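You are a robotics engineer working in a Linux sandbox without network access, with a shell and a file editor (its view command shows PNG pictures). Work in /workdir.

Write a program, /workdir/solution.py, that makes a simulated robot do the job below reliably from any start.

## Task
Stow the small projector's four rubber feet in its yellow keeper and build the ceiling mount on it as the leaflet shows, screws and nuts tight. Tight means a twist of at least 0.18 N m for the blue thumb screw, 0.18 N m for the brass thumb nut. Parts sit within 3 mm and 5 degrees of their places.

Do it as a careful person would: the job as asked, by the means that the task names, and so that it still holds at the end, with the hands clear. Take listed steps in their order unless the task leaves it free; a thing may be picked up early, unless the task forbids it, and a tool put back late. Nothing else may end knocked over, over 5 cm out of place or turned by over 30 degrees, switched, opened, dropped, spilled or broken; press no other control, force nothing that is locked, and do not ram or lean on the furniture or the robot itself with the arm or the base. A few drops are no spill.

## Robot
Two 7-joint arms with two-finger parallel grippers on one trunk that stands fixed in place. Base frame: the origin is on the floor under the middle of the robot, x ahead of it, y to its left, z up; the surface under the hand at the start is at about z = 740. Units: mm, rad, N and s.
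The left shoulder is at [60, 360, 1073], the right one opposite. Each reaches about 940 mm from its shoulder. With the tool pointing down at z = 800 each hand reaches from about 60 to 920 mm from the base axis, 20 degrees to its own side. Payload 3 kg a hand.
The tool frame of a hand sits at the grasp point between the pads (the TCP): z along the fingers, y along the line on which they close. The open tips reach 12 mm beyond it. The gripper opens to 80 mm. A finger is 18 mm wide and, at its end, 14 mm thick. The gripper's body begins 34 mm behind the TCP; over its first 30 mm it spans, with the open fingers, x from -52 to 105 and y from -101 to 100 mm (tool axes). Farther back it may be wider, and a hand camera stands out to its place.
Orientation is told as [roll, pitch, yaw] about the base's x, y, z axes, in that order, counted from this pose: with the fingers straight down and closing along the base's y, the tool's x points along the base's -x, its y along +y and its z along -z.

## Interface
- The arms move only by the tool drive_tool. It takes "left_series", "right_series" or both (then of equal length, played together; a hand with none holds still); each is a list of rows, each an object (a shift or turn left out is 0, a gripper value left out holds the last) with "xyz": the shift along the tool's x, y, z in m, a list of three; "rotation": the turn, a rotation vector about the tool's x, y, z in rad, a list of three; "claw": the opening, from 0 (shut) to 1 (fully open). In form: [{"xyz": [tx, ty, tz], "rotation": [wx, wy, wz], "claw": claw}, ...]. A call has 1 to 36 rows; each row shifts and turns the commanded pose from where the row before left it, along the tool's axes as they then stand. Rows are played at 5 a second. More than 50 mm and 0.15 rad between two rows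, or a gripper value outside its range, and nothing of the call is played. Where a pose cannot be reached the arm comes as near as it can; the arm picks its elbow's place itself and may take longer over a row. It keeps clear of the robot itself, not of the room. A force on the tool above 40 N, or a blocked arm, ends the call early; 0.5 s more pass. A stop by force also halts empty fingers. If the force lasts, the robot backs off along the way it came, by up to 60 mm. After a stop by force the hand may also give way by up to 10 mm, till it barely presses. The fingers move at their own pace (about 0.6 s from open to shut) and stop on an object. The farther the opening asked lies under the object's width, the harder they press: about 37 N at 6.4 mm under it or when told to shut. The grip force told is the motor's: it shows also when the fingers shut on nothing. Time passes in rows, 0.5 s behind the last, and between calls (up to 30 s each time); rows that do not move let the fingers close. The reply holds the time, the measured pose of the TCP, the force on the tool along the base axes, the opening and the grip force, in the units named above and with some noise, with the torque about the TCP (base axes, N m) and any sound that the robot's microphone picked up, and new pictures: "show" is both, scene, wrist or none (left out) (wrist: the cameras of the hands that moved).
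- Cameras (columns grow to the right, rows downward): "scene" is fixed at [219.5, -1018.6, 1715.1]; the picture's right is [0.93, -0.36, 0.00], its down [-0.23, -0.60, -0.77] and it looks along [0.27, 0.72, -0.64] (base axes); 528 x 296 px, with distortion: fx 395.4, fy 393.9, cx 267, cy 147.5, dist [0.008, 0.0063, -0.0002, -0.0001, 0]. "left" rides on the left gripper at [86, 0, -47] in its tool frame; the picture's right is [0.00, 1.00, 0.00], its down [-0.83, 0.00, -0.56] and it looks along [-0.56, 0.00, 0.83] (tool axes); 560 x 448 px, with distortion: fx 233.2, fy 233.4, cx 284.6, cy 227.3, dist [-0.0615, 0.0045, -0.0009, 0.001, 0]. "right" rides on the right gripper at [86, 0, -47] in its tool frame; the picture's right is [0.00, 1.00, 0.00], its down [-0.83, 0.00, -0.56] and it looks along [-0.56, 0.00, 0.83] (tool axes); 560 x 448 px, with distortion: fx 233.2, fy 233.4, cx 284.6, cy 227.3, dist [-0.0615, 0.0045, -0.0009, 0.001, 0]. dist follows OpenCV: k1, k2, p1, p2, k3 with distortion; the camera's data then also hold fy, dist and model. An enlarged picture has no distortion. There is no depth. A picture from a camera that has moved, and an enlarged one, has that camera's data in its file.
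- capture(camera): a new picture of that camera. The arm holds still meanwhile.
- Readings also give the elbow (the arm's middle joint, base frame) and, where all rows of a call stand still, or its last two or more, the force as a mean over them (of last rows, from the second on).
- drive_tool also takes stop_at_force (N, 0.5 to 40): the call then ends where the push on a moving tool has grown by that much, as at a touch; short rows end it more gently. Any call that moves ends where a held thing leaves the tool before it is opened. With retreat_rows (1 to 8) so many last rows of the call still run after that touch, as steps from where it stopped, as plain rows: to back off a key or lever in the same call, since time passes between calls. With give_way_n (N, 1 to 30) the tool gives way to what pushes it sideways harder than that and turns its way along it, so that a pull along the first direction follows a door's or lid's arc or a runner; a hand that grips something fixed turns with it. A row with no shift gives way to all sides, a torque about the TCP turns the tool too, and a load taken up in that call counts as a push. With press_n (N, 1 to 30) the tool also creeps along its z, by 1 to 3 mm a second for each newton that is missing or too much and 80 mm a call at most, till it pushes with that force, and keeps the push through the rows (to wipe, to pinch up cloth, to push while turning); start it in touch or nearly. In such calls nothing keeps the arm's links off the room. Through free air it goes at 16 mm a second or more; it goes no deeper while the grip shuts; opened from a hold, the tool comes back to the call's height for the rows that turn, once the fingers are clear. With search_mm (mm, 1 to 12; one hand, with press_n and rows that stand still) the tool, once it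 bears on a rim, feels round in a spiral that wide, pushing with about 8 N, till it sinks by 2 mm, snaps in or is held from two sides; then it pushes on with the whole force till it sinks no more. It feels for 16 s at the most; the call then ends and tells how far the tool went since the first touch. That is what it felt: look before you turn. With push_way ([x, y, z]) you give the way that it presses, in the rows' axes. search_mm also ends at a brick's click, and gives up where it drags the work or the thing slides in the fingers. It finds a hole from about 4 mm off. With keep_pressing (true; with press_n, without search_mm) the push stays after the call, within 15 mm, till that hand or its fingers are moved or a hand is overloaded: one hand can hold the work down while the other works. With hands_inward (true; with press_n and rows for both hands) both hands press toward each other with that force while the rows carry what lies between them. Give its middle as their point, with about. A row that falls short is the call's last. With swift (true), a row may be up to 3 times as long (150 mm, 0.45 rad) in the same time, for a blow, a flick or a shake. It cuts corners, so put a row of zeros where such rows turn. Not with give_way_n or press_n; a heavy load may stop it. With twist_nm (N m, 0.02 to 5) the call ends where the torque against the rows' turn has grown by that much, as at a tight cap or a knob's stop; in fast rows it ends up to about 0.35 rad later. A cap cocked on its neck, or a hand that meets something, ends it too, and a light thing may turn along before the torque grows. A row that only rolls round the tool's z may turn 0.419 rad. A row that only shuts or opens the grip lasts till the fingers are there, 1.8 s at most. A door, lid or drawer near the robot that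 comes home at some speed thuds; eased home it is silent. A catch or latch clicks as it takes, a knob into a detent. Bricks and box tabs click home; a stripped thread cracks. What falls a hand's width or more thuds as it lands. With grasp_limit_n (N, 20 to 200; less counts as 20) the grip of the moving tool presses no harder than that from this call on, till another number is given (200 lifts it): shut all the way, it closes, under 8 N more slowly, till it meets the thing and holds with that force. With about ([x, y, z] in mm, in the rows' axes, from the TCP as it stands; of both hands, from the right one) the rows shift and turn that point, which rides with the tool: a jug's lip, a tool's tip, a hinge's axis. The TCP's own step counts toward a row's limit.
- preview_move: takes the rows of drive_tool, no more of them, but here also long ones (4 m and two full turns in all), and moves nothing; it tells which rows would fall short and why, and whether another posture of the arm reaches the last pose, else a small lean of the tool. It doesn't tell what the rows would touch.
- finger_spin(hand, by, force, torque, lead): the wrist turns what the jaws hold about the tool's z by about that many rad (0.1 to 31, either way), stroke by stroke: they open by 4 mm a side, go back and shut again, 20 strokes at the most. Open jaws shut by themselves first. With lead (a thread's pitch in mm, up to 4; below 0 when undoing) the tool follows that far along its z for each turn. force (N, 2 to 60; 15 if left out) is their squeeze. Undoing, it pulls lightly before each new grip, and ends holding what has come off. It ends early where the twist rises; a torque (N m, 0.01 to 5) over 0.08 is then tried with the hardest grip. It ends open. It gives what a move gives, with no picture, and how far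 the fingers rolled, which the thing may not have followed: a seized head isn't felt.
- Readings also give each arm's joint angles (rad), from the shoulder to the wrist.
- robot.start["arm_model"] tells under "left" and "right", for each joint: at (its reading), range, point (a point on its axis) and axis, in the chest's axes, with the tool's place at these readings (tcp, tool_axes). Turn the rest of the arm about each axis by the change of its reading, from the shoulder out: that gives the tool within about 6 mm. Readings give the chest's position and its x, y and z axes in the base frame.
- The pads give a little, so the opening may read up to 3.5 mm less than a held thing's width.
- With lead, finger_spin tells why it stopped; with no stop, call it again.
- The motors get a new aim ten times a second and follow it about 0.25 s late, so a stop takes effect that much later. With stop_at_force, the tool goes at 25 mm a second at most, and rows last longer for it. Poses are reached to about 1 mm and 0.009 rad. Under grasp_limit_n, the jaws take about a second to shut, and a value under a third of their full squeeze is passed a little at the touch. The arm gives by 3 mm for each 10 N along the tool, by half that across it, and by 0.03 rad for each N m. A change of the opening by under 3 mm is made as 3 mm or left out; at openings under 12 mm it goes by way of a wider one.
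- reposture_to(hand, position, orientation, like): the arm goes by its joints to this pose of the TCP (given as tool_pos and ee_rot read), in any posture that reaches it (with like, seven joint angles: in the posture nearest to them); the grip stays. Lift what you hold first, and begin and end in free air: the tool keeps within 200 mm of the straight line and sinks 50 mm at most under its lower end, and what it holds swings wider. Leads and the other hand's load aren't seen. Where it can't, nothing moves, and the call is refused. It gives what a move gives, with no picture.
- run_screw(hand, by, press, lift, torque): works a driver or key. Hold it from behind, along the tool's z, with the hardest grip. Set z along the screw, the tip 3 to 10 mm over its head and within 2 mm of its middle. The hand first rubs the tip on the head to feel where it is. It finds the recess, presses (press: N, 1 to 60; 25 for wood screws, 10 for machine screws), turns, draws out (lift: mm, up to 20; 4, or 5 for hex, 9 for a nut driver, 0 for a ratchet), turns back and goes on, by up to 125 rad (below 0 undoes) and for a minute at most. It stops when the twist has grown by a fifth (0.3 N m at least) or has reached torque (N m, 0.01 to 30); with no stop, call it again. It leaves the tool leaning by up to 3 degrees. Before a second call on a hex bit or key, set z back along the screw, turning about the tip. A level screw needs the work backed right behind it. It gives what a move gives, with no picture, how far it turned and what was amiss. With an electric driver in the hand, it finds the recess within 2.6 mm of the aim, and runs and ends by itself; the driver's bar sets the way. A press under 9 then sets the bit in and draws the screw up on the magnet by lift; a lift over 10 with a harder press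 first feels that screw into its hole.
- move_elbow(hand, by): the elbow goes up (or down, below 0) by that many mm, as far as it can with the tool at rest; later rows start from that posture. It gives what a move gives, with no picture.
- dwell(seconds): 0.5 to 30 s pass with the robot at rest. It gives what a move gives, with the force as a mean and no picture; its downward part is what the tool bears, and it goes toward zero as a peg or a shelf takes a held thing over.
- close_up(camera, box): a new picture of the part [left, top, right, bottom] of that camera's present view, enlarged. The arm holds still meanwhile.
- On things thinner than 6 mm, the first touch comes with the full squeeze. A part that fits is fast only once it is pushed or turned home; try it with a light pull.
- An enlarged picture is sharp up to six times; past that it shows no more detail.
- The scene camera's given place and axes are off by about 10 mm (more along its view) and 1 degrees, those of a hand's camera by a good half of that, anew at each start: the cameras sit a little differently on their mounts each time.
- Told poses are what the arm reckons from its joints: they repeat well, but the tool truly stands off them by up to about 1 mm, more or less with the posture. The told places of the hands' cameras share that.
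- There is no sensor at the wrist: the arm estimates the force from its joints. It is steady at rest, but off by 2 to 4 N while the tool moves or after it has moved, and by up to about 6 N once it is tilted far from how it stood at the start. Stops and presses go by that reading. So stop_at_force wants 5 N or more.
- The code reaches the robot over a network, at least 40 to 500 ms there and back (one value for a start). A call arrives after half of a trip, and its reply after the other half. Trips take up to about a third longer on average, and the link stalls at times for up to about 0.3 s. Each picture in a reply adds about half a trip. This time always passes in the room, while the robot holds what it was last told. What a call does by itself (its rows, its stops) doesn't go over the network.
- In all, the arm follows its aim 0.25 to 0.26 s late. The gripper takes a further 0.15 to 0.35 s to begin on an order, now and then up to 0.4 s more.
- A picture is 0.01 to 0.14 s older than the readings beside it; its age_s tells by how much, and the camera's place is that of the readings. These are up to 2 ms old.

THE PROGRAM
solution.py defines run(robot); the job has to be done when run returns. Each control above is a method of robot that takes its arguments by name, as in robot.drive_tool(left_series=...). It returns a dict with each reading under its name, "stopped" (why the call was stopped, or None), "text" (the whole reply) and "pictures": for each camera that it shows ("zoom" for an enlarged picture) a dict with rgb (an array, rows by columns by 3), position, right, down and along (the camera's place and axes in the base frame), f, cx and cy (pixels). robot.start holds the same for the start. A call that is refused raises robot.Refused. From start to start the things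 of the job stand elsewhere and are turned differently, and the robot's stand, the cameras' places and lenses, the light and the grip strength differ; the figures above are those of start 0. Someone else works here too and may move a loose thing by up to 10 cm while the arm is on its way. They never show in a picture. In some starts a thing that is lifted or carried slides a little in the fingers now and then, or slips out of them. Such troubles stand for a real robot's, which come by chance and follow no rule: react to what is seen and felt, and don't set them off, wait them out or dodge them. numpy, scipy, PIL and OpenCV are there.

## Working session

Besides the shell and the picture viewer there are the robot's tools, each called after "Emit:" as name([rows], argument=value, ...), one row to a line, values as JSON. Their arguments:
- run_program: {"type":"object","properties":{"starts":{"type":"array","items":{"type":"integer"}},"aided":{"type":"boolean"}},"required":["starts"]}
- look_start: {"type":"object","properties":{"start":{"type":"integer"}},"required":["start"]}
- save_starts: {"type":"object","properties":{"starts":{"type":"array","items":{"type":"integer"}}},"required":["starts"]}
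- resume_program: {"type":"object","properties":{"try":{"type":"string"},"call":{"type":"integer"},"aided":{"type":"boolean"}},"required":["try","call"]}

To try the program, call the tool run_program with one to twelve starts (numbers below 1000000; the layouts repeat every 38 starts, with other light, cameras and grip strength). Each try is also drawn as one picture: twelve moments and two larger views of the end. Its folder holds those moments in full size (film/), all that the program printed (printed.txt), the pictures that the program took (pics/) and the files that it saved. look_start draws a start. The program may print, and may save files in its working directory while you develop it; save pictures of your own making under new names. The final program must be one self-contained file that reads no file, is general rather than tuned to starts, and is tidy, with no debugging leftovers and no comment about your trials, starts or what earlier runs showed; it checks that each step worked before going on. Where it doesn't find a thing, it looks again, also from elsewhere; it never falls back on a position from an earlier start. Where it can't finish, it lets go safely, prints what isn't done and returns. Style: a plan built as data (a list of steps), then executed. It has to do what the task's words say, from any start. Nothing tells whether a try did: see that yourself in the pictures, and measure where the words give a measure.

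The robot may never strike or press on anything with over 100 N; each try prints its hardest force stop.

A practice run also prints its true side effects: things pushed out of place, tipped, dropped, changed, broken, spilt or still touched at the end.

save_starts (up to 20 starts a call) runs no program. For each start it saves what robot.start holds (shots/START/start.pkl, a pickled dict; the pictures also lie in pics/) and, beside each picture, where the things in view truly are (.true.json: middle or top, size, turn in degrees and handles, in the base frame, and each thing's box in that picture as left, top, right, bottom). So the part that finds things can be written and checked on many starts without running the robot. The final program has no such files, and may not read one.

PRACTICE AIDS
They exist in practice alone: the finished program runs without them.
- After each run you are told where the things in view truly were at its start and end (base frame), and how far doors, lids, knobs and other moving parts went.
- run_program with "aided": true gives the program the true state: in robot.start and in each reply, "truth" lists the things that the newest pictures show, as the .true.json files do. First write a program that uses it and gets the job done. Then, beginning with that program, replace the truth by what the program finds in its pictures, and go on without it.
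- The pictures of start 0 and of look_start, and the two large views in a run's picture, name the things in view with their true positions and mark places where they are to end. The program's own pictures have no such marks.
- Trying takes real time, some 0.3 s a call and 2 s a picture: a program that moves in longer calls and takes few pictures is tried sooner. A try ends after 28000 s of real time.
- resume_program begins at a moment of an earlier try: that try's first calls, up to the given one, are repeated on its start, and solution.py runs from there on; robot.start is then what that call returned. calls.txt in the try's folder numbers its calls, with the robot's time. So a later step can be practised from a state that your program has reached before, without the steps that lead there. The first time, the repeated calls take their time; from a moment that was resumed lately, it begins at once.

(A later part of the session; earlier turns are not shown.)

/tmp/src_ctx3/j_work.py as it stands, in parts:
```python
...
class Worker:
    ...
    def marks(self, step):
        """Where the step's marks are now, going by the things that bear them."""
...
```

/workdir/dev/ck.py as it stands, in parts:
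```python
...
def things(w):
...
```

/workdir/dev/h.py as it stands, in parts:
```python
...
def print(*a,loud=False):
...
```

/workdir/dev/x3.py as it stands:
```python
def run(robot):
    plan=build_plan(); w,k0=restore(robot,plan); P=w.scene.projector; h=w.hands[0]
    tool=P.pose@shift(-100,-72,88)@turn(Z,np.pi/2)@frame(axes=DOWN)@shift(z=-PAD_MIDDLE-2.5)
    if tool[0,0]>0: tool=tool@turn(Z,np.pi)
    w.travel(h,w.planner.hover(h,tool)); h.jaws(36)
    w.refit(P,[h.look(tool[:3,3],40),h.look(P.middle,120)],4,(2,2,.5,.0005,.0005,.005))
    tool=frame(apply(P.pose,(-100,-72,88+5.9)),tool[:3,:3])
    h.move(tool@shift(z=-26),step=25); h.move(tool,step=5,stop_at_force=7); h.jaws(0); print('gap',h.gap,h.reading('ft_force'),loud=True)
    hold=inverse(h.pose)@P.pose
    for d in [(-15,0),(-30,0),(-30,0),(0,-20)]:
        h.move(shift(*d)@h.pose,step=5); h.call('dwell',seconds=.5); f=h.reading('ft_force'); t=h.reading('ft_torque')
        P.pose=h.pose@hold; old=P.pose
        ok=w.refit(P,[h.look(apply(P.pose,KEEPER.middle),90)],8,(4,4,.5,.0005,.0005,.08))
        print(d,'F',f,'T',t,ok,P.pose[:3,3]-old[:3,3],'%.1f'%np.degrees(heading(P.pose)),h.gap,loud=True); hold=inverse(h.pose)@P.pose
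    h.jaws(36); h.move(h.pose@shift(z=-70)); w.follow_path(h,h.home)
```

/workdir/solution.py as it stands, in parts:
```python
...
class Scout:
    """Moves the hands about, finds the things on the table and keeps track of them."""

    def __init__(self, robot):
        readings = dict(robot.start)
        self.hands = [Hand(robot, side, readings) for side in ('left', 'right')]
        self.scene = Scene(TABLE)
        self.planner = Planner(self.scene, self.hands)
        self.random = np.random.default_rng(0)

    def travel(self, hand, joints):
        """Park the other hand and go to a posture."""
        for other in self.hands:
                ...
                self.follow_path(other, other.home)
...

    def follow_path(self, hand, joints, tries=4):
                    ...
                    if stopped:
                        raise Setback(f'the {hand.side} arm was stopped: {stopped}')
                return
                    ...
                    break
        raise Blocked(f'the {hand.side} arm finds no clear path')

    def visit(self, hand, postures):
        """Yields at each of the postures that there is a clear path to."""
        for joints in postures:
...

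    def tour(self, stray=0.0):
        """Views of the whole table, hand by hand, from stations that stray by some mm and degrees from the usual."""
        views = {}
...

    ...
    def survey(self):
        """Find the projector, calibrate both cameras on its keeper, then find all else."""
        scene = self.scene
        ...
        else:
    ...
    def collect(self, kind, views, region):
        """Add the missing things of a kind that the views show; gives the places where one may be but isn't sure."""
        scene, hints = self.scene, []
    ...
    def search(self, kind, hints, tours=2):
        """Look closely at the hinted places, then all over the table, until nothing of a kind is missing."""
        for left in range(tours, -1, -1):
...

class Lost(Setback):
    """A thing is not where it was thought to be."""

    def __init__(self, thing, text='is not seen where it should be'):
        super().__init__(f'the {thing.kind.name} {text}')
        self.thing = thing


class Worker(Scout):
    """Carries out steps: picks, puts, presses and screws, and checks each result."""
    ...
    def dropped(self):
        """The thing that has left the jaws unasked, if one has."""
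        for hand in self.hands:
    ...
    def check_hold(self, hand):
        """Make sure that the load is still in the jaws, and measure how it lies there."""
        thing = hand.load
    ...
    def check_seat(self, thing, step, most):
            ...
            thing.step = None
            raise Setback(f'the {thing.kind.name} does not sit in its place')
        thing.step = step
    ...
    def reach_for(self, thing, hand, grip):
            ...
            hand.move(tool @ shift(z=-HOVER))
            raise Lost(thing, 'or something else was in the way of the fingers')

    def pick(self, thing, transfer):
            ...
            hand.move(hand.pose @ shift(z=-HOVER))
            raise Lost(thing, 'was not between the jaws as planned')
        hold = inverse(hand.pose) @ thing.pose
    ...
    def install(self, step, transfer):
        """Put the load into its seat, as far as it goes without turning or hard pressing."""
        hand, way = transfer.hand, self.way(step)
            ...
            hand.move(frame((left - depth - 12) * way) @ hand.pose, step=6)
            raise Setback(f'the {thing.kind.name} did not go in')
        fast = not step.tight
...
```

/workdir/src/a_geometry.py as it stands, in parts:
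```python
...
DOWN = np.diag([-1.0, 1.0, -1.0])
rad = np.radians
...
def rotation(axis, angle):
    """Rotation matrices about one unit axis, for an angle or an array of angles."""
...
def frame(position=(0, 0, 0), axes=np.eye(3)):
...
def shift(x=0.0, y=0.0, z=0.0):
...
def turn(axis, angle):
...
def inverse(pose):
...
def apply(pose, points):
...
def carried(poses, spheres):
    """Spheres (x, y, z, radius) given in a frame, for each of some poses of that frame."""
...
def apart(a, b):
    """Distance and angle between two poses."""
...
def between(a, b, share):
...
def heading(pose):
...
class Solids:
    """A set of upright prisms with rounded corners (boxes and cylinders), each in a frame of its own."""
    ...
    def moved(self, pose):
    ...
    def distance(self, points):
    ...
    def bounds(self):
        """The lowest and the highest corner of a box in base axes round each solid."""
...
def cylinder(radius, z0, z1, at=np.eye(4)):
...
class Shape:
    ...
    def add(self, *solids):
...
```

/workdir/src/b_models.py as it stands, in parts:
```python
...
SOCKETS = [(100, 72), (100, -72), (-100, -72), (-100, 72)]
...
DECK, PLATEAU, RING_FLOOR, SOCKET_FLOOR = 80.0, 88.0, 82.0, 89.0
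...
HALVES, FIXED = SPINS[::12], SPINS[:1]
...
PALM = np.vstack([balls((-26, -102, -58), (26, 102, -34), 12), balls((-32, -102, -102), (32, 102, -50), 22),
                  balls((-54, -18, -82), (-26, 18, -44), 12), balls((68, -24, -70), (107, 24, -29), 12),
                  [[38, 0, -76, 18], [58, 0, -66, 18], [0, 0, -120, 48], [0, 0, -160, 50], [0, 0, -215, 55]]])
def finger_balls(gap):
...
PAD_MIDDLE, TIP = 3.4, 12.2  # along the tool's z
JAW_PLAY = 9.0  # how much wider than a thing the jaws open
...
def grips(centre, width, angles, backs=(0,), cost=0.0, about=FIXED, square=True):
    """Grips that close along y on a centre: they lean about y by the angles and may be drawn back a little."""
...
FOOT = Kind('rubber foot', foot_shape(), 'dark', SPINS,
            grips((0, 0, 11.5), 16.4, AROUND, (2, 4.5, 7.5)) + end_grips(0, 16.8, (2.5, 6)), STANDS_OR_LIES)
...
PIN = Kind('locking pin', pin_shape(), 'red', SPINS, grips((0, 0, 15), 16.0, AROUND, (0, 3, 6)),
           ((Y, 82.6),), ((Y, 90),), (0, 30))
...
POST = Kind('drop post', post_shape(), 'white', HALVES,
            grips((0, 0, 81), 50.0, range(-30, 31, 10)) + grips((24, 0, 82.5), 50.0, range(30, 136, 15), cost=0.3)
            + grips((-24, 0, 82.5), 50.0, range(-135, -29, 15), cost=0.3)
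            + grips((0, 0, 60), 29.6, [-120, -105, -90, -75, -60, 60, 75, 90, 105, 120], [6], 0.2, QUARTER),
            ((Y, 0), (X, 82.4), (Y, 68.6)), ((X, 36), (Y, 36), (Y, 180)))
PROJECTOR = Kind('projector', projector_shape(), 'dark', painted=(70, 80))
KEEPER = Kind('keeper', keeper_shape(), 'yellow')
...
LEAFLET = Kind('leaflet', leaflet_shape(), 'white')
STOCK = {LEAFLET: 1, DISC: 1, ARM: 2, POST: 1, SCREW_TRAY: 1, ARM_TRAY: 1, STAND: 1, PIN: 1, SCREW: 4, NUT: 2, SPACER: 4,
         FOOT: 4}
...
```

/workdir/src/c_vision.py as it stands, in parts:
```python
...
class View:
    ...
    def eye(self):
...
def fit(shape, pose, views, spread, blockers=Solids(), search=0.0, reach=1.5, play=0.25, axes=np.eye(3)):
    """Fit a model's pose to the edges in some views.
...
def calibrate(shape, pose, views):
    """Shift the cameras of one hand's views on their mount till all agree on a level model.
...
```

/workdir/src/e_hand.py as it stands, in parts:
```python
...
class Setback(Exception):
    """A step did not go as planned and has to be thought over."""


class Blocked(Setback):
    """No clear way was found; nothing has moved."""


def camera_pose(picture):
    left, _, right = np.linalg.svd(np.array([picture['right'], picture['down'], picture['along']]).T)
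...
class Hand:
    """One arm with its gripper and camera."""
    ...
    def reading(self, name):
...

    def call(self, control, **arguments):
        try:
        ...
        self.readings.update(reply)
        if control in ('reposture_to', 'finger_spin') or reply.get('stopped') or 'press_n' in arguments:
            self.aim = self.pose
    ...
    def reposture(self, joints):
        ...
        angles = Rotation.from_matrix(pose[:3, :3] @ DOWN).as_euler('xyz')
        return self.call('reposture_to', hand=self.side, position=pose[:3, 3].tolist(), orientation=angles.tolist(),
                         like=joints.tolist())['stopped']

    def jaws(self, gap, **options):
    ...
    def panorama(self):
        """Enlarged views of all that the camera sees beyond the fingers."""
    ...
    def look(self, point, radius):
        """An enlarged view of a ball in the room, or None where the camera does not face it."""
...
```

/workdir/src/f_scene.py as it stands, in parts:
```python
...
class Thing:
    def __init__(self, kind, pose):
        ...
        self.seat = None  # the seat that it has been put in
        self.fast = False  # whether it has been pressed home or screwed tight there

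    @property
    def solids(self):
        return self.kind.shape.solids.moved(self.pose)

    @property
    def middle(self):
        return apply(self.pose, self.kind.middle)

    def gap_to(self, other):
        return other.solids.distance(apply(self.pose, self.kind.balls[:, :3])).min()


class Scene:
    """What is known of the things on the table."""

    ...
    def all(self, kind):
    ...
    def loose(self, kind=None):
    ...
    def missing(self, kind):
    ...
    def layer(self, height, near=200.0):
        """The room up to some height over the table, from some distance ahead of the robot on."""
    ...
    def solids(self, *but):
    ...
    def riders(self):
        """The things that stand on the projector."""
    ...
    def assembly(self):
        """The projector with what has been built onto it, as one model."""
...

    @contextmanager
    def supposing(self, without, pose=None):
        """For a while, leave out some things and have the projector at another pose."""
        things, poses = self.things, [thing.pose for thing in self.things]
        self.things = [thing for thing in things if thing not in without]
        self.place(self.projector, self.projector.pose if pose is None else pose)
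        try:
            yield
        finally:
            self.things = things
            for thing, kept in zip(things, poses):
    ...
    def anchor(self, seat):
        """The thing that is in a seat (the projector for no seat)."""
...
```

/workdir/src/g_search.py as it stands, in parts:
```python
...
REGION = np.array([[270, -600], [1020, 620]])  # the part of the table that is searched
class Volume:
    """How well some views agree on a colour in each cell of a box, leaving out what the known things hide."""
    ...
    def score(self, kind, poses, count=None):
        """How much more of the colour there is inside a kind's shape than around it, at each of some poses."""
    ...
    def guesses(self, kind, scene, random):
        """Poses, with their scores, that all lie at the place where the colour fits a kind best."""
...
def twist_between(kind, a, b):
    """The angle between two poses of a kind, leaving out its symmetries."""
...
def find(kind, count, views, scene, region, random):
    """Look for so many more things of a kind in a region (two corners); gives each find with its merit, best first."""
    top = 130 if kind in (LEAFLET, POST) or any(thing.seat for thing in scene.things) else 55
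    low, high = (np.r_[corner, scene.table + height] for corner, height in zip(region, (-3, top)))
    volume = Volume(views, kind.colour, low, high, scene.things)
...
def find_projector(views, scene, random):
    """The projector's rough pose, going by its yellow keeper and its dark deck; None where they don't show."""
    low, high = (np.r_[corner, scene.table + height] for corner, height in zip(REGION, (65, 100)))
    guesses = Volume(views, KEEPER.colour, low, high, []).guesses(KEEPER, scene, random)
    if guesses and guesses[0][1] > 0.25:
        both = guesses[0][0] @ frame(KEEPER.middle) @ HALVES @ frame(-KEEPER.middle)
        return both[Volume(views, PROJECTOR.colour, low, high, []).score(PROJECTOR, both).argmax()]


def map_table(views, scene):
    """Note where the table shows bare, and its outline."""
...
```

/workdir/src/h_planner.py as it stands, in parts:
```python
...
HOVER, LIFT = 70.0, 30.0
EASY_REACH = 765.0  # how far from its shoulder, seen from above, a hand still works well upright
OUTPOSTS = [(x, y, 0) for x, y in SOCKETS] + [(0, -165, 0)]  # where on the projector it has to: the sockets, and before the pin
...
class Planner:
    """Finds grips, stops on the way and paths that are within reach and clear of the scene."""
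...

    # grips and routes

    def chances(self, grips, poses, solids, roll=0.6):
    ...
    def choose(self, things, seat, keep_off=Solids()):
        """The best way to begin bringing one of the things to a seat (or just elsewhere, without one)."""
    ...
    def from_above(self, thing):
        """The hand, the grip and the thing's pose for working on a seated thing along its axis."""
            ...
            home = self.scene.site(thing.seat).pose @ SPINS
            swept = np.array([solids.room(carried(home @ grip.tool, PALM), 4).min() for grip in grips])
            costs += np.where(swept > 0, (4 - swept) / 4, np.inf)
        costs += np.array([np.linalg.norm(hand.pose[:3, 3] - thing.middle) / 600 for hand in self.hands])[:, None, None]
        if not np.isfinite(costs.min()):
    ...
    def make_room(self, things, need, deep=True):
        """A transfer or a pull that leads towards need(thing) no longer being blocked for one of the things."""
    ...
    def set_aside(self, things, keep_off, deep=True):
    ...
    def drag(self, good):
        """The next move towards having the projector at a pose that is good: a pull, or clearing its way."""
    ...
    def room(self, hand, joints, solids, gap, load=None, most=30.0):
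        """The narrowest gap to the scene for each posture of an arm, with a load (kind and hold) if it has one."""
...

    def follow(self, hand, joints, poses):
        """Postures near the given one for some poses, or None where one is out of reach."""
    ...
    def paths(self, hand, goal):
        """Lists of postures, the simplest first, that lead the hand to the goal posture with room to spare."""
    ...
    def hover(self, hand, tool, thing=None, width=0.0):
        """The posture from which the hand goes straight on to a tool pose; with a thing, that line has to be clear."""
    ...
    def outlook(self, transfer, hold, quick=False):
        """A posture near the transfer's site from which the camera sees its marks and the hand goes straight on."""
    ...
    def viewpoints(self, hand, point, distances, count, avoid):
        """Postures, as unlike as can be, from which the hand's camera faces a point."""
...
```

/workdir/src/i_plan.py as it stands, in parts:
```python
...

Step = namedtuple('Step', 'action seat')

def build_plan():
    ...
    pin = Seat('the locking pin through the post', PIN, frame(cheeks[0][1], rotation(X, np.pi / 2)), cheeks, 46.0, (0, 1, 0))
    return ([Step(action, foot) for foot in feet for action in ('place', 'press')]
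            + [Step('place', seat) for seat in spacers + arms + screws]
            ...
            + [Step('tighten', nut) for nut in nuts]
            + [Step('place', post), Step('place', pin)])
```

View /workdir/m1.png

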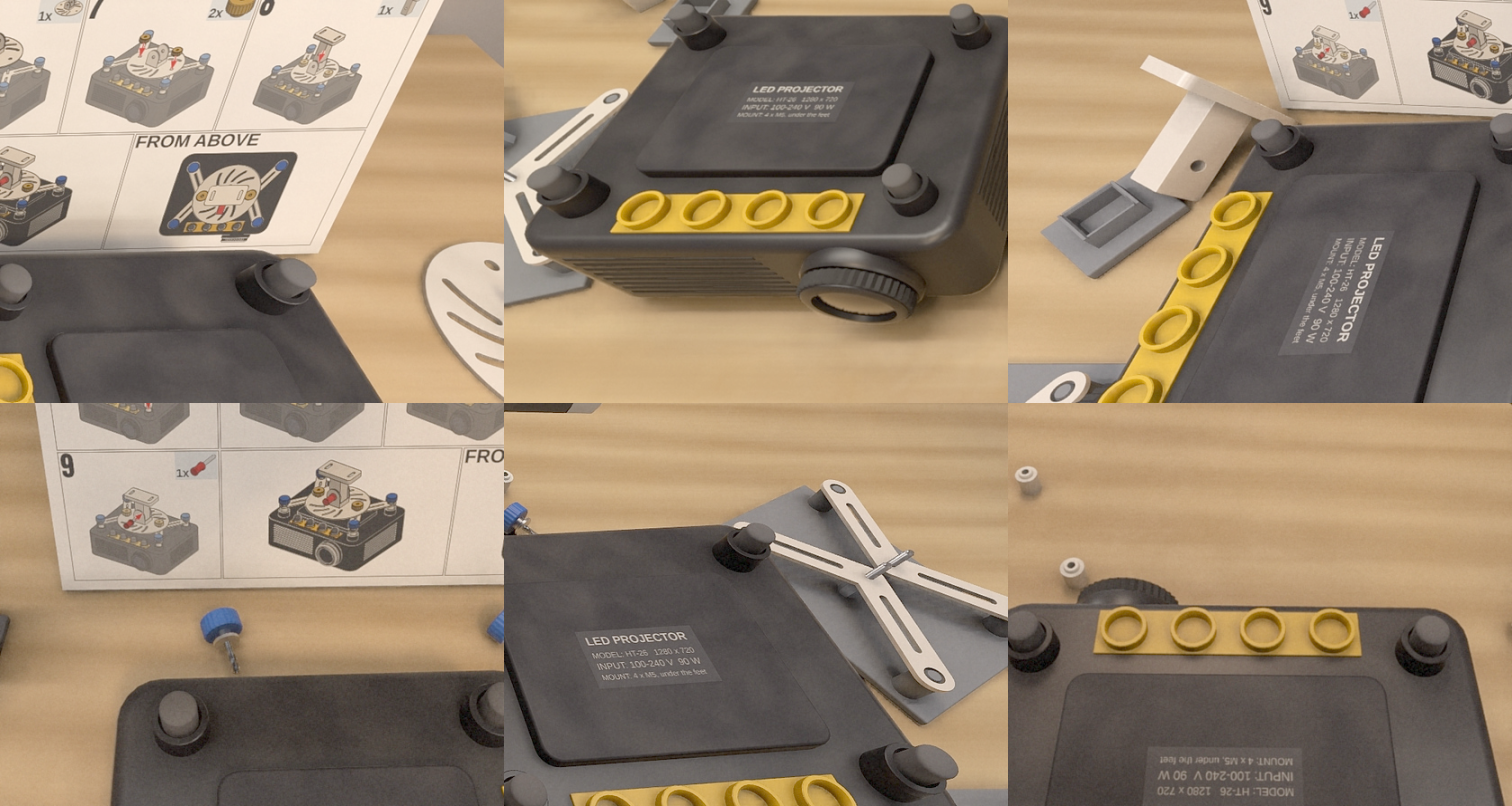

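```bash
cd /workdir && mkdir -p bak/c6a && cp src/* bak/c6a/ && cat > src/j_scout.py <<'E'
# ------------------------------------------------------------------------------------------------- scout

TABLE = 740.0
TALL, LOW = 272.0, 110.0  # the heights of the leaflet and of all else on the table
STATIONS = [(470, 280, 0), (745, 200, 0), (745, 130, 180), (640, 330, -90), (610, 110, 70)]  # x, y outward, degrees

# How far a thing may be from where it is thought to be: along and about x, y and z.
LYING = (3, 3, 0.7, 0.03, 0.03, 0.05)
LEVEL = (1.5, 1.5, 0.5, 0.0005, 0.0005, 0.004)
SHOVED = (5, 5, 0.5, 0.0005, 0.0005, 0.05)
GOING_IN = (0.7, 0.7, 2.0, 0.03, 0.03, 0.03)
SEATED = (0.7, 0.7, 0.2, 0.0005, 0.0005, 0.004)
HELD = (0.8, 0.3, 1.2, 0.015, 0.05, 0.015)


class Scout:
    """Moves the hands about, finds the things on the table and keeps track of them."""

    def __init__(self, robot):
        readings = dict(robot.start)
        self.hands = [Hand(robot, side, readings) for side in ('left', 'right')]
        self.scene = Scene(TABLE)
        self.planner = Planner(self.scene, self.hands)
        self.random = np.random.default_rng(0)

    # getting about

    def travel(self, hand, joints):
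        """Park the other hand and go to a posture."""
        for other in self.hands:
            if other is not hand and np.abs(other.joints - other.home).max() > 0.5:
                self.follow_path(other, other.home)
        self.follow_path(hand, joints)

    def follow_path(self, hand, joints, tries=4):
        for way in self.planner.paths(hand, joints):
            start = hand.joints
            try:
                for posture in way:
                    hand.reposture(posture)
                return
            except Blocked:
                if np.abs(hand.joints - start).max() > 0.02:
                    if tries:
                        return self.follow_path(hand, joints, tries - 1)
                    break
        raise Blocked(f'the {hand.side} arm finds no clear path')

    def visit(self, hand, postures):
        """Yields at each of the postures that there is a clear path to."""
        for joints in postures:
            try:
                self.travel(hand, joints)
            except Blocked:
                continue
            yield

    def tour(self, stray):
        """Views of the whole table, hand by hand, from stations that stray by some mm and degrees from the usual."""
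        views = {}
        for hand, outward in zip(self.hands, (1, -1)):
            stations = (STATIONS + stray * self.random.uniform(-1, 1, (len(STATIONS), 3))) * [1, outward, outward]
            tools = frame(np.c_[stations[:, :2], np.full(len(stations), TABLE + 310)], rotation(Z, rad(stations[:, 2])) @ DOWN)
            postures, costs = hand.arm.postures(tools)
            postures = sorted(postures[np.isfinite(costs)], key=lambda joints: joints[6])
            views[hand] = [view for _ in self.visit(hand, postures) for view in hand.panorama()]
        return views

    def circle_round(self, point, radius, distances, count, hand=None):
        """Views of a ball from sides that are as unlike as can be, by the nearest empty hand if none is given."""
        hand = hand or min(self.hands, key=lambda each: np.linalg.norm(point - each.arm.shoulder) + 400 * bool(each.load))
        postures = self.planner.viewpoints(hand, point, distances, count, self.scene.layer(LOW))
        views = []
        for _ in self.visit(hand, postures):
            hand.call('dwell', seconds=0.5)
            views.append(hand.look(point, radius))
        return [view for view in views if view]

    # finding

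    def survey(self, stray):
        """Find the projector, calibrate both cameras on its keeper, then find all else."""
        scene = self.scene
        scene.things, scene.unknown = [], scene.layer(TALL)
        tour = self.tour(stray)
        views = sum(tour.values(), [])
        self.calibrate_on(find_projector(views, scene, self.random), tour)
        map_table(views, scene)
        scene.things += [Thing(FOOT, scene.projector.pose @ shift(x, y, SOCKET_FLOOR)) for x, y in SOCKETS]
        hints = {kind: self.collect(kind, views, REGION) for kind in STOCK}
        if not scene.missing(LEAFLET):
            scene.unknown = Solids()
        for kind in STOCK:
            self.search(kind, hints[kind], tours=1 if kind.grips else 0)
        scene.unknown = Solids()

    def calibrate_on(self, pose, tour):
        """Correct the cameras' mounts and the tour's views, given the projector's rough pose."""
        scene = self.scene
        behind = min(PROJECTOR.shape.solids.moved(pose).bounds()[1][:, 0].max(), 800)
        scene.unknown = scene.layer(LOW) + scene.layer(TALL, behind)
        poses = []
        for hand in self.hands[::-1]:
            views = self.circle_round(apply(pose, KEEPER.middle), 85, (190, 320), 7, hand)
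            correction, found, agreed = calibrate(KEEPER.shape, pose, views) if len(views) > 3 else (None, None, 0)
            if agreed < 4:
                raise Setback(f'the {hand.side} camera could not be calibrated')
            hand.mount = hand.mount @ correction
            for view in tour[hand]:
                view.pose = view.pose @ correction
            poses.append(found)
        if apart(*poses)[0] > 5:
            raise Setback('the hands do not agree on where the projector is')
        pose = between(*poses, 0.5)
        scene.table = pose[2, 3]
        scene.things = [Thing(PROJECTOR, frame(pose[:3, 3], rotation(Z, heading(pose))))]

    def collect(self, kind, views, region):
        """Add the missing things of a kind that the views show; gives the places where one may be but isn't sure."""
        scene, hints = self.scene, []
        if scene.missing(kind) and views:
            for merit, thing in find(kind, scene.missing(kind), views, scene, region, self.random):
                if merit > kind.proof and scene.missing(kind):
                    scene.things.append(thing)
                else:
                    hints.append(thing.middle)
        return hints

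    def look_about(self, kind, point, radius):
        """Take stock of what lies round a point; gives the places where a missing thing of a kind may be."""
        scene, radius = self.scene, radius + kind.radius
        views = self.circle_round(point, radius, (np.clip(2.2 * radius, 220, 340),), 4)
        near = [thing for thing in scene.things if thing.solids.distance(point[None])[0] < radius and not thing.seat
                and thing.kind not in (PROJECTOR, LEAFLET) and all(thing is not hand.load for hand in self.hands)]
        gone = [thing for thing in near if self.refit(thing, views, 5.0, LYING if thing.kind.grips else SHOVED) is False]
        scene.things = [thing for thing in scene.things if thing not in gone]
        for other in {thing.kind: None for thing in gone if thing.kind is not kind}:
            self.collect(other, views, point[:2] + [[-radius - other.radius], [radius + other.radius]])
        return self.collect(kind, views, point[:2] + [[-radius], [radius]])

    def search(self, kind, hints=(), tours=2):
        """Look closely at the hinted places, then all over the table, until nothing of a kind is missing."""
        for left in range(tours, -1, -1):
            for point in hints[:3]:
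                if self.scene.missing(kind):
                    self.look_about(kind, point, 40)
            if not self.scene.missing(kind) or not left:
                return
            hints = self.collect(kind, sum(self.tour(40).values(), []), REGION)

    def refind(self, thing):
        """Look for a thing that is no longer where it was thought to be; the projector may have taken it along."""
        scene = self.scene
        if thing is scene.projector or thing in scene.riders():
            if self.locate_projector() > 3 or thing is scene.projector:
                return
        if thing in scene.things:
            scene.things.remove(thing)
        floor = scene.table + (DECK if thing.gap_to(scene.projector) < 70 and thing.middle[2] > scene.table + DECK else 15)
        self.search(thing.kind, self.look_about(thing.kind, np.r_[thing.middle[:2], floor], 115))

    def locate_projector(self):
        """Find the projector anew, keeping off all places where it may be; tells how far it has gone."""
        scene, projector = self.scene, self.scene.projector
        before = projector.pose
        top = max(thing.solids.bounds()[1][:, 2].max() for thing in [projector] + scene.riders())
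        scene.unknown = cylinder(270, 0, top - scene.table, before)
        try:
            for again in (False, True, True):
                views = sum(self.tour(40).values(), []) if again else self.circle_round(projector.middle + 35 * Z, 210, (340,), 4)
                poses = []
                with suppress(Setback):
                    pose = find_projector(views, scene, self.random)
                    poses.append(frame(np.r_[pose[:2, 3], before[2, 3]], pose[:3, :3]))
                if self.refit(projector, views, 8.0, SHOVED, poses):
                    return np.linalg.norm(apply(projector.pose, OUTPOSTS) - apply(before, OUTPOSTS), axis=1).max()
        finally:
            scene.unknown = Solids()
        raise Lost(projector, 'is not to be found')

    # measuring

    def refit(self, thing, views, search, spread, others=(), axes=np.eye(3)):
        """Measure a thing anew, near its pose or some other ones: True if it is there, False if not, None if unclear."""
        scene, views = self.scene, [view for view in views if view]
        shape, blockers = thing.kind.shape, scene.solids(thing)
        if thing is scene.projector:
            shape, blockers = scene.assembly(), scene.solids(thing, *(part for part in scene.things if part.seat), *scene.riders())
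        found = fit(shape, thing.pose, views, spread, blockers, 0.0, 1.2, axes=axes)
        for pose in [thing.pose, *others] if search else []:
            if found.support < 0.75:
                found = max(found, fit(shape, pose, views, spread, blockers, search, 1.0, axes=axes), key=evidence)
        if found.count >= 15 and found.support >= thing.kind.proof - 0.12:
            scene.place(thing, found.pose)
            return True
        return False if found.count >= 40 and found.support < 0.3 else None

    def sight(self, hand, thing, search):
        if not self.refit(thing, [hand.look(thing.middle, thing.kind.radius + 8)], search, LYING):
            raise Lost(thing)

    def measure_projector(self, hand, points):
        """Measure the projector as it is built so far, round some points on it; gives the close views of these."""
        views = [hand.look(point, 26) for point in points]
        if not self.refit(self.scene.projector, views + [hand.look(np.mean(points, 0), 90)], 4.0, LEVEL):
            raise Lost(self.scene.projector)
        return views

    def measure_site(self, hand, seat):
        """Measure where a seat is, by the projector and by what shows of the things that bear its marks."""
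        for view, (by, _) in zip(self.measure_projector(hand, self.scene.site(seat).marks), seat.marks):
            if by and self.scene.anchor(by):
                self.refit(self.scene.anchor(by), [view], 2.0, SEATED)
        return self.scene.site(seat)

    def measure_hold(self, hand):
        """Make sure that the load is still in the jaws, and measure how it lies there."""
        thing = hand.load
        if hand.empty:
            raise Lost(thing, 'has left the jaws')
        pivot = hand.pose @ shift(z=PAD_MIDDLE)
        swung = pivot @ turn(Y, rad([-8, 8, -18, 18, -30, 30])) @ inverse(pivot) @ thing.pose
        if self.refit(thing, [hand.look(thing.middle, thing.kind.radius + 6)], 4.0, HELD, swung, hand.pose[:3, :3]):
            hand.hold = inverse(hand.pose) @ thing.pose

    def measure_seated(self, hand, thing, seat):
        """Look at a thing that has been put in a seat, and note whether it sits there."""
        site = self.measure_site(hand, seat)
        goal = min(site.pose @ thing.kind.turns, key=lambda pose: apart(pose, thing.pose)[1])
        thing.pose = goal @ shift(z=0 if thing.fast else seat.tight)
        views = [hand.look(thing.middle, thing.kind.radius + 8)]
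        if not self.refit(thing, views, 5.0, GOING_IN, axes=goal[:3, :3]):
            raise Lost(thing)
        if not self.scene.sits(thing, seat):
            thing.seat = None
            raise Lost(thing, 'does not sit in its place')
        thing.seat = seat
        if thing.fast or not seat.tight:
            thing.pose = goal
            self.refit(thing, views, 2.0, SEATED, axes=goal[:3, :3])


E
cat > src/k_work.py <<'E'
# -------------------------------------------------------------------------------------------------- work

TWIST = 0.25  # N m, with which screws and nuts are tightened
PATIENCE = 24  # how many moves and searches one step may take


class Worker(Scout):
    """Carries out the steps of a plan: picks, puts, presses and screws, and checks each result."""

    def __init__(self, robot):
        super().__init__(robot)
        self.finished = set()  # the steps without a seat that are done
        self.tries = Counter()

    def is_done(self, step):
        if not step.seat:
            return step in self.finished
        thing = self.scene.anchor(step.seat)
        return bool(thing) and (thing.fast or step.action == 'place')

    def execute(self, plan):
        """Work on the first step that is not done, thinking it over after each setback, until none is left."""
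        lost = None
        while step := next((step for step in plan if not self.is_done(step)), None):
            if not self.tries[step]:
                self.planner.shunned.clear()
            self.tries[step] += 1
            try:
                if lost:
                    self.refind(lost)
                    lost = None
                elif getattr(self, step.action)(step):
                    self.finished.add(step)
            except Setback as setback:
                lost = self.dropped() or setback.thing
                if self.tries[step] >= PATIENCE:
                    raise
            if self.tries[step] > PATIENCE and not self.is_done(step):
                raise Setback('there is no headway')

    @property
    def held(self):
        return [hand.load for hand in self.hands if hand.load]

    def dropped(self):
        """The thing that has left the jaws unasked, if one has."""
        for hand in self.hands:
            if hand.load:
                hand.call('dwell', seconds=1.0)
                if hand.empty:
                    thing, hand.load = hand.load, None
                    return thing

    def withdraw(self):
        """Put down what is held and take both hands out of the way."""
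        for _ in range(3):
            with suppress(Setback):
                self.dropped()
                if self.held:
                    self.perform(self.planner.choose(self.held, None))
        for hand in self.hands:
            with suppress(Setback):
                self.follow_path(hand, hand.home)

    # the actions of the plan; those without a seat tell when they have finished

    def find_things(self, step):
        self.survey(stray=40 * (self.tries[step] > 1))
        return True

    def draw_near(self, step):
        """Drag the projector if some of the work on it would be out of reach."""
        stretch = self.planner.stretch
        enough = max(stretch(self.scene.projector.pose) - 20, EASY_REACH + 12)
        if self.held:
            return self.perform(self.planner.choose(self.held, None))
        if stretch(self.scene.projector.pose) < EASY_REACH + 20 or self.tries[step] > PATIENCE / 2:
            return True
        try:
            move = self.planner.drag(lambda pose: stretch(pose) < enough)
        except Blocked:
            return True
        self.perform(move)

    def place(self, step):
        """Take a part one leg of its way to a seat, or make room for that."""
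        scene, seat = self.scene, step.seat
        if not scene.loose(seat.kind):
            self.search(seat.kind)
        intruders = [thing for thing in scene.intruders(seat) if thing not in self.held]
        parts = self.held or intruders or scene.loose(seat.kind)
        if not parts:
            raise Setback(f'no {seat.kind.name} is to be found')
        if not self.held and parts[0].kind is seat.kind and scene.sits(parts[0], seat):
            parts[0].seat = seat
        elif parts[0].kind is not seat.kind or len(intruders + self.held) > 1 or any(hand.askew for hand in self.hands):
            self.perform(self.planner.set_aside(parts, Solids()))
        else:
            try:
                move = self.planner.choose(parts, seat)
            except Blocked:
                move = self.way_out(parts, lambda thing: self.planner.choose([thing], seat))
            self.perform(move, seat)

    def press(self, step):
        self.fasten(step.seat, self.press_home)

    def tighten(self, step):
        self.fasten(step.seat, self.screw_down)

    def inspect(self, _):
        """Look the assembly over from all round, for the parts that nothing holds down."""
        scene = self.scene
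        views = self.circle_round(apply(scene.projector.pose, [0, -30, 120]), 110, (280,), 5)
        if not self.refit(scene.projector, views, 4.0, LEVEL):
            raise Lost(scene.projector)
        for thing in scene.all(FOOT) + scene.all(POST) + scene.all(PIN):
            seen = self.refit(thing, views, 5.0, LYING)
            if seen is False or seen and not scene.sits(thing, thing.seat):
                raise Lost(thing, 'has left its place')
        return True

    # picking and putting

    def way_out(self, things, need):
        return self.planner.choose(self.held, None) if self.held else self.planner.make_room(things, need)

    def perform(self, move, seat=None):
        """Carry out a pull, or a transfer to a stop or into a seat."""
        if isinstance(move, Pull):
            with self.planner.trying(move.poses[0] @ move.grip.tool):
                return self.pull(move)
        if not move.hand.load:
            with self.planner.trying(move.source @ move.grip.tool):
                self.pick(move)
        with self.planner.trying(move.site.pose @ move.grip.tool):
            self.travel(move.hand, self.planner.outlook(move, move.hand.hold))
            if move.final:
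                self.install(move, seat)
            else:
                self.put_down(move)

    def hover_over(self, hand, tool, width):
        self.travel(hand, self.planner.hover(hand, tool))
        hand.jaws(width + JAW_PLAY)

    def close_in(self, hand, tool, thing):
        """Bring the open jaws straight on to a tool pose round a thing."""
        lowest = (carried(tool[None], finger_balls(hand.gap))[0] @ [0, 0, 1, -1]).min()
        tool = shift(z=max(0, self.scene.table + 1.2 - lowest)) @ tool
        self.planner.require_room(hand, tool, thing)
        stopped = hand.move(tool @ shift(z=-26), step=25) or hand.move(tool, step=5, stop_at_force=7)
        if stopped and apart(hand.pose, tool)[0] > 2.5:
            hand.move(tool @ shift(z=-HOVER))
            raise Lost(thing, 'or something else was in the way of the fingers')

    def grasp(self, hand, grip, thing):
        self.close_in(hand, thing.pose @ grip.tool, thing)
        hand.grip = grip
        hand.jaws(0)
        if not hand.fits:
            self.release(hand)
            raise Lost(thing, 'was not between the jaws as planned')

    def release(self, hand):
        hand.load = None
        hand.jaws(max(hand.gap, hand.grip.width) + JAW_PLAY)
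        hand.move(hand.pose @ shift(z=-HOVER), step=18, rest=1)

    def pick(self, transfer):
        thing, hand, grip = transfer[:3]
        thing.pose = transfer.source
        self.hover_over(hand, thing.pose @ grip.tool, grip.width)
        self.sight(hand, thing, 7.0)
        self.grasp(hand, grip, thing)
        start = hand.pose
        hand.load, hand.hold = thing, inverse(start) @ thing.pose
        hand.hold[1, 3] = inverse(grip.tool)[1, 3]
        thing.fast, thing.turned = False, 0.0
        if hand.move(frame(self.planner.lift(thing)) @ start, step=5, rest=1, stop_at_force=32 if thing.kind is FOOT else 14):
            hand.call('dwell', seconds=1.0)
            if not hand.empty:
                hand.move(start, step=3, stop_at_force=25)
                self.release(hand)
            raise Lost(thing, 'could not be lifted')
        self.measure_hold(hand)

    def lower(self, hand, site):
        """Take the load along the site's way until it touches or is a little beyond; tells whether it has touched."""
        def tool(height):
            return frame(-height * site.way) @ site.pose @ inverse(hand.hold)

        stopped = hand.move(tool(site.depth + 8), step=25) or hand.move(tool(site.depth + 2), step=3)
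        if stopped:
            raise Setback(f'the {hand.side} arm was stopped: {stopped}')
        return hand.move(tool(-2.0), step=2.5, stop_at_force=7)

    def put_down(self, transfer):
        thing, hand = transfer[:2]
        if transfer.site.pose[2, 3] > self.scene.table + DECK - 5:
            before = self.scene.projector.pose
            self.measure_projector(hand, [apply(before, KEEPER.middle)])
        self.measure_hold(hand)
        self.lower(hand, transfer.site)
        self.release(hand)
        self.sight(hand, thing, 5.0)

    def install(self, transfer, seat):
        """Put the load into its seat, as far as it goes without turning or hard pressing."""
        thing, hand = transfer[:2]
        variant = inverse(self.scene.site(seat).pose) @ transfer.site.pose
        site = self.measure_site(hand, seat)
        site = site._replace(pose=frame(-seat.tight * site.way) @ site.pose @ variant, depth=seat.depth - seat.tight)
        self.measure_hold(hand)
        if hand.askew:
            raise Setback(f'the {thing.kind.name} has twisted in the jaws')
        self.planner.require_room(hand, site.pose @ inverse(hand.hold), thing)

        def left():
            return (site.pose[:3, 3] - thing.pose[:3, 3]) @ site.way

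        try:
            if not self.lower(hand, site):
                self.measure_projector(hand, site.marks[:1])
            elif left() > seat.slack and not hand.empty:
                hand.press(site.way, 10, search_mm=3)
            if left() > seat.slack:
                raise Setback(f'the {thing.kind.name} did not go in')
        except Setback:
            hand.move(frame(min(left() - site.depth - 12, 0) * site.way) @ hand.pose, step=6)
            raise
        self.release(hand)
        self.measure_seated(hand, thing, seat)

    def pull(self, pull):
        """Drag the projector by one of its sockets."""
        hand, grip, poses = pull
        projector = self.scene.projector
        self.hover_over(hand, projector.pose @ grip.tool, grip.width)
        self.measure_projector(hand, [apply(projector.pose, grip.tool[:3, 3])])
        self.grasp(hand, grip, projector)
        start, hold = hand.pose, inverse(poses[0]) @ hand.pose
        hand.move(*(pose @ hold for pose in poses[1:]), step=5)
        self.scene.place(projector, hand.pose @ inverse(start) @ projector.pose)
        self.release(hand)
        self.locate_projector()

    # fastening

    def fasten(self, seat, means):
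        """Make a seated part fast from straight above, or make room for that."""
        thing = self.scene.anchor(seat)
        try:
            hand, grip, pose = self.planner.from_above(thing)
        except Blocked:
            return self.perform(self.way_out([thing], self.planner.from_above))
        with self.planner.trying(pose @ grip.tool):
            means(hand, grip, pose, thing)
            self.measure_seated(hand, thing, seat)

    def press_home(self, hand, grip, pose, thing):
        """Press on a part's top with the shut fingertips."""
        tool = pose @ grip.tool
        if hand.pose[2, 2] > -0.999 or np.linalg.norm((hand.pose - tool)[:2, 3]) > 10 or self.planner.shunned:
            self.hover_over(hand, tool, grip.width)
            self.measure_seated(hand, thing, thing.seat)
        top = thing.solids.bounds()[1][:, 2].max()
        above = frame(np.r_[thing.middle[:2], top + TIP + 5], hand.pose[:3, :3])
        hand.jaws(0)
        hand.move(above, step=20)
        hand.press(-Z, 31)
        thing.fast = hand.reading('ft_force')[2] > 26 and hand.pose[2, 3] > above[2, 3] - 15
        hand.move(above @ shift(z=-HOVER), step=15, rest=1)
        hand.jaws(grip.width + JAW_PLAY)

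    def screw_down(self, hand, grip, pose, thing):
        """Spin a part between the jaws until the twist rises."""
        seat = thing.seat
        self.hover_over(hand, pose @ grip.tool, grip.width)
        self.measure_seated(hand, thing, seat)
        self.close_in(hand, frame(thing.pose[:3, 3], pose[:3, :3]) @ grip.tool, thing)
        hand.grip, rolled, stopped = grip, 0.0, None
        thread = 2 * np.pi * seat.tight / seat.pitch
        while not stopped and rolled < 1.25 * thread:
            reply = hand.call('finger_spin', hand=hand.side, by=float(np.clip(1.3 * thread - rolled, 1, 31)), force=15,
                              torque=TWIST, lead=seat.pitch)
            rolled, stopped = rolled + max(reply['fingers rolled'], 1), reply['stopped']
        thing.turned += rolled
        thing.fast = 'twist' in (stopped or '')
        self.release(hand)


E
cat > src/l_run.py <<'E'
def run(robot):
    plan, worker = build_plan(), Worker(robot)
    try:
        worker.execute(plan)
    except Setback as setback:
        print(f'Giving up: {setback}.')
    worker.withdraw()
    for step in plan:
        if not worker.is_done(step):
            print('Not done:', step.action.replace('_', ' '), step.seat.name if step.seat else '')
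E
python - <<'E'
import re
def sub(f,a,b,n=1):
    s=open(f).read(); assert s.count(a)>=1,(f,a); open(f,'w').write(s.replace(a,b) if n==0 else s.replace(a,b,n))
f='src/e_hand.py'
sub(f,'''    """A step did not go as planned and has to be thought over."""

''','''    """A step did not go as planned and has to be thought over."""

    thing = None  # what has to be looked for anew

''')
sub(f,'''def camera_pose(''','''class Lost(Setback):
    """A thing is not where it was thought to be."""

    def __init__(self, thing, text='is not seen where it should be'):
        super().__init__(f'the {thing.kind.name} {text}')
        self.thing = thing


def camera_pose(''')
sub(f,'''    def call(self''','''    @property
    def empty(self):
        return self.gap < 1.2

    @property
    def fits(self):
        """Whether the shut jaws are as wide as the grip should make them."""
        return abs(self.gap - self.grip.width + 1) < 3.5

    @property
    def askew(self):
        return bool(self.load) and not self.fits

    def call(self''')
sub(f,'''        return self.call('reposture_to', hand=self.side, position=pose[:3, 3].tolist(), orientation=angles.tolist(),
                         like=joints.tolist())['stopped']
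''','''        stopped = self.call('reposture_to', hand=self.side, position=pose[:3, 3].tolist(), orientation=angles.tolist(),
                            like=joints.tolist())['stopped']
        if stopped:
            raise Setback(f'the {self.side} arm was stopped: {stopped}')
''')
f='src/f_scene.py'
sub(f,'''screwed tight there
''','''screwed tight there
        self.turned = 0.0  # by how much it has been screwed
''')
s=open(f).read().rstrip('\n')+'''

    def sits(self, thing, seat):
        """Whether a thing is in a seat; one that is not fast yet may stand out by the tight stretch."""
        site, spare = self.site(seat), 0 if thing.fast else seat.tight
        off = thing.middle - apply(site.pose, thing.kind.middle)
        return (-2.5 < -off @ site.way < 2.2 + spare and np.linalg.norm(np.cross(off, site.way)) < 2.8 + 0.1 * spare
                and twist_between(thing.kind, thing.pose, site.pose) < rad(4.5 + spare))

    def intruders(self, seat):
        """The loose things that are in a seat or on the way into it."""
        site = self.site(seat)
        way_in = carried(frame(-np.outer(np.linspace(0, site.depth + 8, 8), site.way)) @ site.pose, seat.kind.balls)
        return [thing for thing in self.loose() if thing.solids.room(way_in, 2).min() < 2]


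'''
open(f,'w').write(s)
f='src/g_search.py'
sub(f,'''its dark deck; None where they don't show."""''','''its dark deck."""''')
sub(f,'''    if guesses and guesses[0][1] > 0.25:
        both = guesses[0][0] @ frame(KEEPER.middle) @ HALVES @ frame(-KEEPER.middle)
        return both[Volume(views, PROJECTOR.colour, low, high, []).score(PROJECTOR, both).argmax()]
''','''    if not guesses or guesses[0][1] < 0.2:
        raise Setback('the projector is not to be found')
    both = guesses[0][0] @ frame(KEEPER.middle) @ HALVES @ frame(-KEEPER.middle)
    return both[Volume(views, PROJECTOR.colour, low, high, []).score(PROJECTOR, both).argmax()]
''')
sub(f,'''    top = 130 if kind in (LEAFLET, POST) or any(thing.seat for thing in scene.things) else 55
''','''    top = 125 + 1.2 * kind.radius if any(thing.seat for thing in scene.things) else 130 if kind in (LEAFLET, POST) else 55
''')
f='src/h_planner.py'
sub(f,'''    # grips and routes
''','''    @contextmanager
    def trying(self, tool):
        try:
            yield
        except Setback:
            self.shunned.append(tool)
            raise

    # grips and routes
''')
sub(f,'''            end = 1
''','''            end = 1
            self.hover(transfer.hand, transfer.site.pose @ transfer.grip.tool, transfer.thing, transfer.grip.width)
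''')
sub(f,'''            swept = np.array([solids.room(carried(home @ grip.tool, PALM), 4).min() for grip in grips])
            costs += np.where(swept > 0, (4 - swept) / 4, np.inf)
''','''            spheres = np.vstack([PALM, finger_balls(grips[0].width + JAW_PLAY)])
            swept = np.array([solids.room(carried(home @ grip.tool, spheres), 4).min() for grip in grips])
            costs += np.where(swept > -1.5, (4 - swept) / 3, np.inf)
''')
sub(f,'''    def follow(self''','''    def require_room(self, hand, tool, thing):
        """Make sure that the hand, as it is, can go on to a tool pose and touches nothing there but the thing."""
        joints = self.follow(hand, hand.joints, [tool])
        if joints is None or self.room(hand, joints, self.scene.solids(thing), hand.gap)[0] < -0.8:
            raise Blocked(f'there is no room for the hand at the {thing.kind.name}')

    def lift(self, thing):
        """The straight move that gets a thing clear of what it lies on or sticks in."""
        ways = LIFT * np.array([Z, 2 * Z] + [2 * thing.pose[:3, 2]] * (thing.kind is PIN and thing in self.scene.riders()))
        return ways[self.scene.solids(thing).room(carried(frame(ways) @ thing.pose, thing.kind.balls), 5).argmax()]

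    def follow(self''')
f='src/i_plan.py'
sub(f,"Step = namedtuple('Step', 'action seat')","Step = namedtuple('Step', 'action seat', defaults=[None])")
sub(f,'''    return ([Step(action, foot)''','''    return ([Step('find_things'), Step('draw_near')]
            + [Step(action, foot)''')
sub(f,"Step('place', pin)])","Step('place', pin), Step('inspect')])")
E
```

```text
(no output)
```

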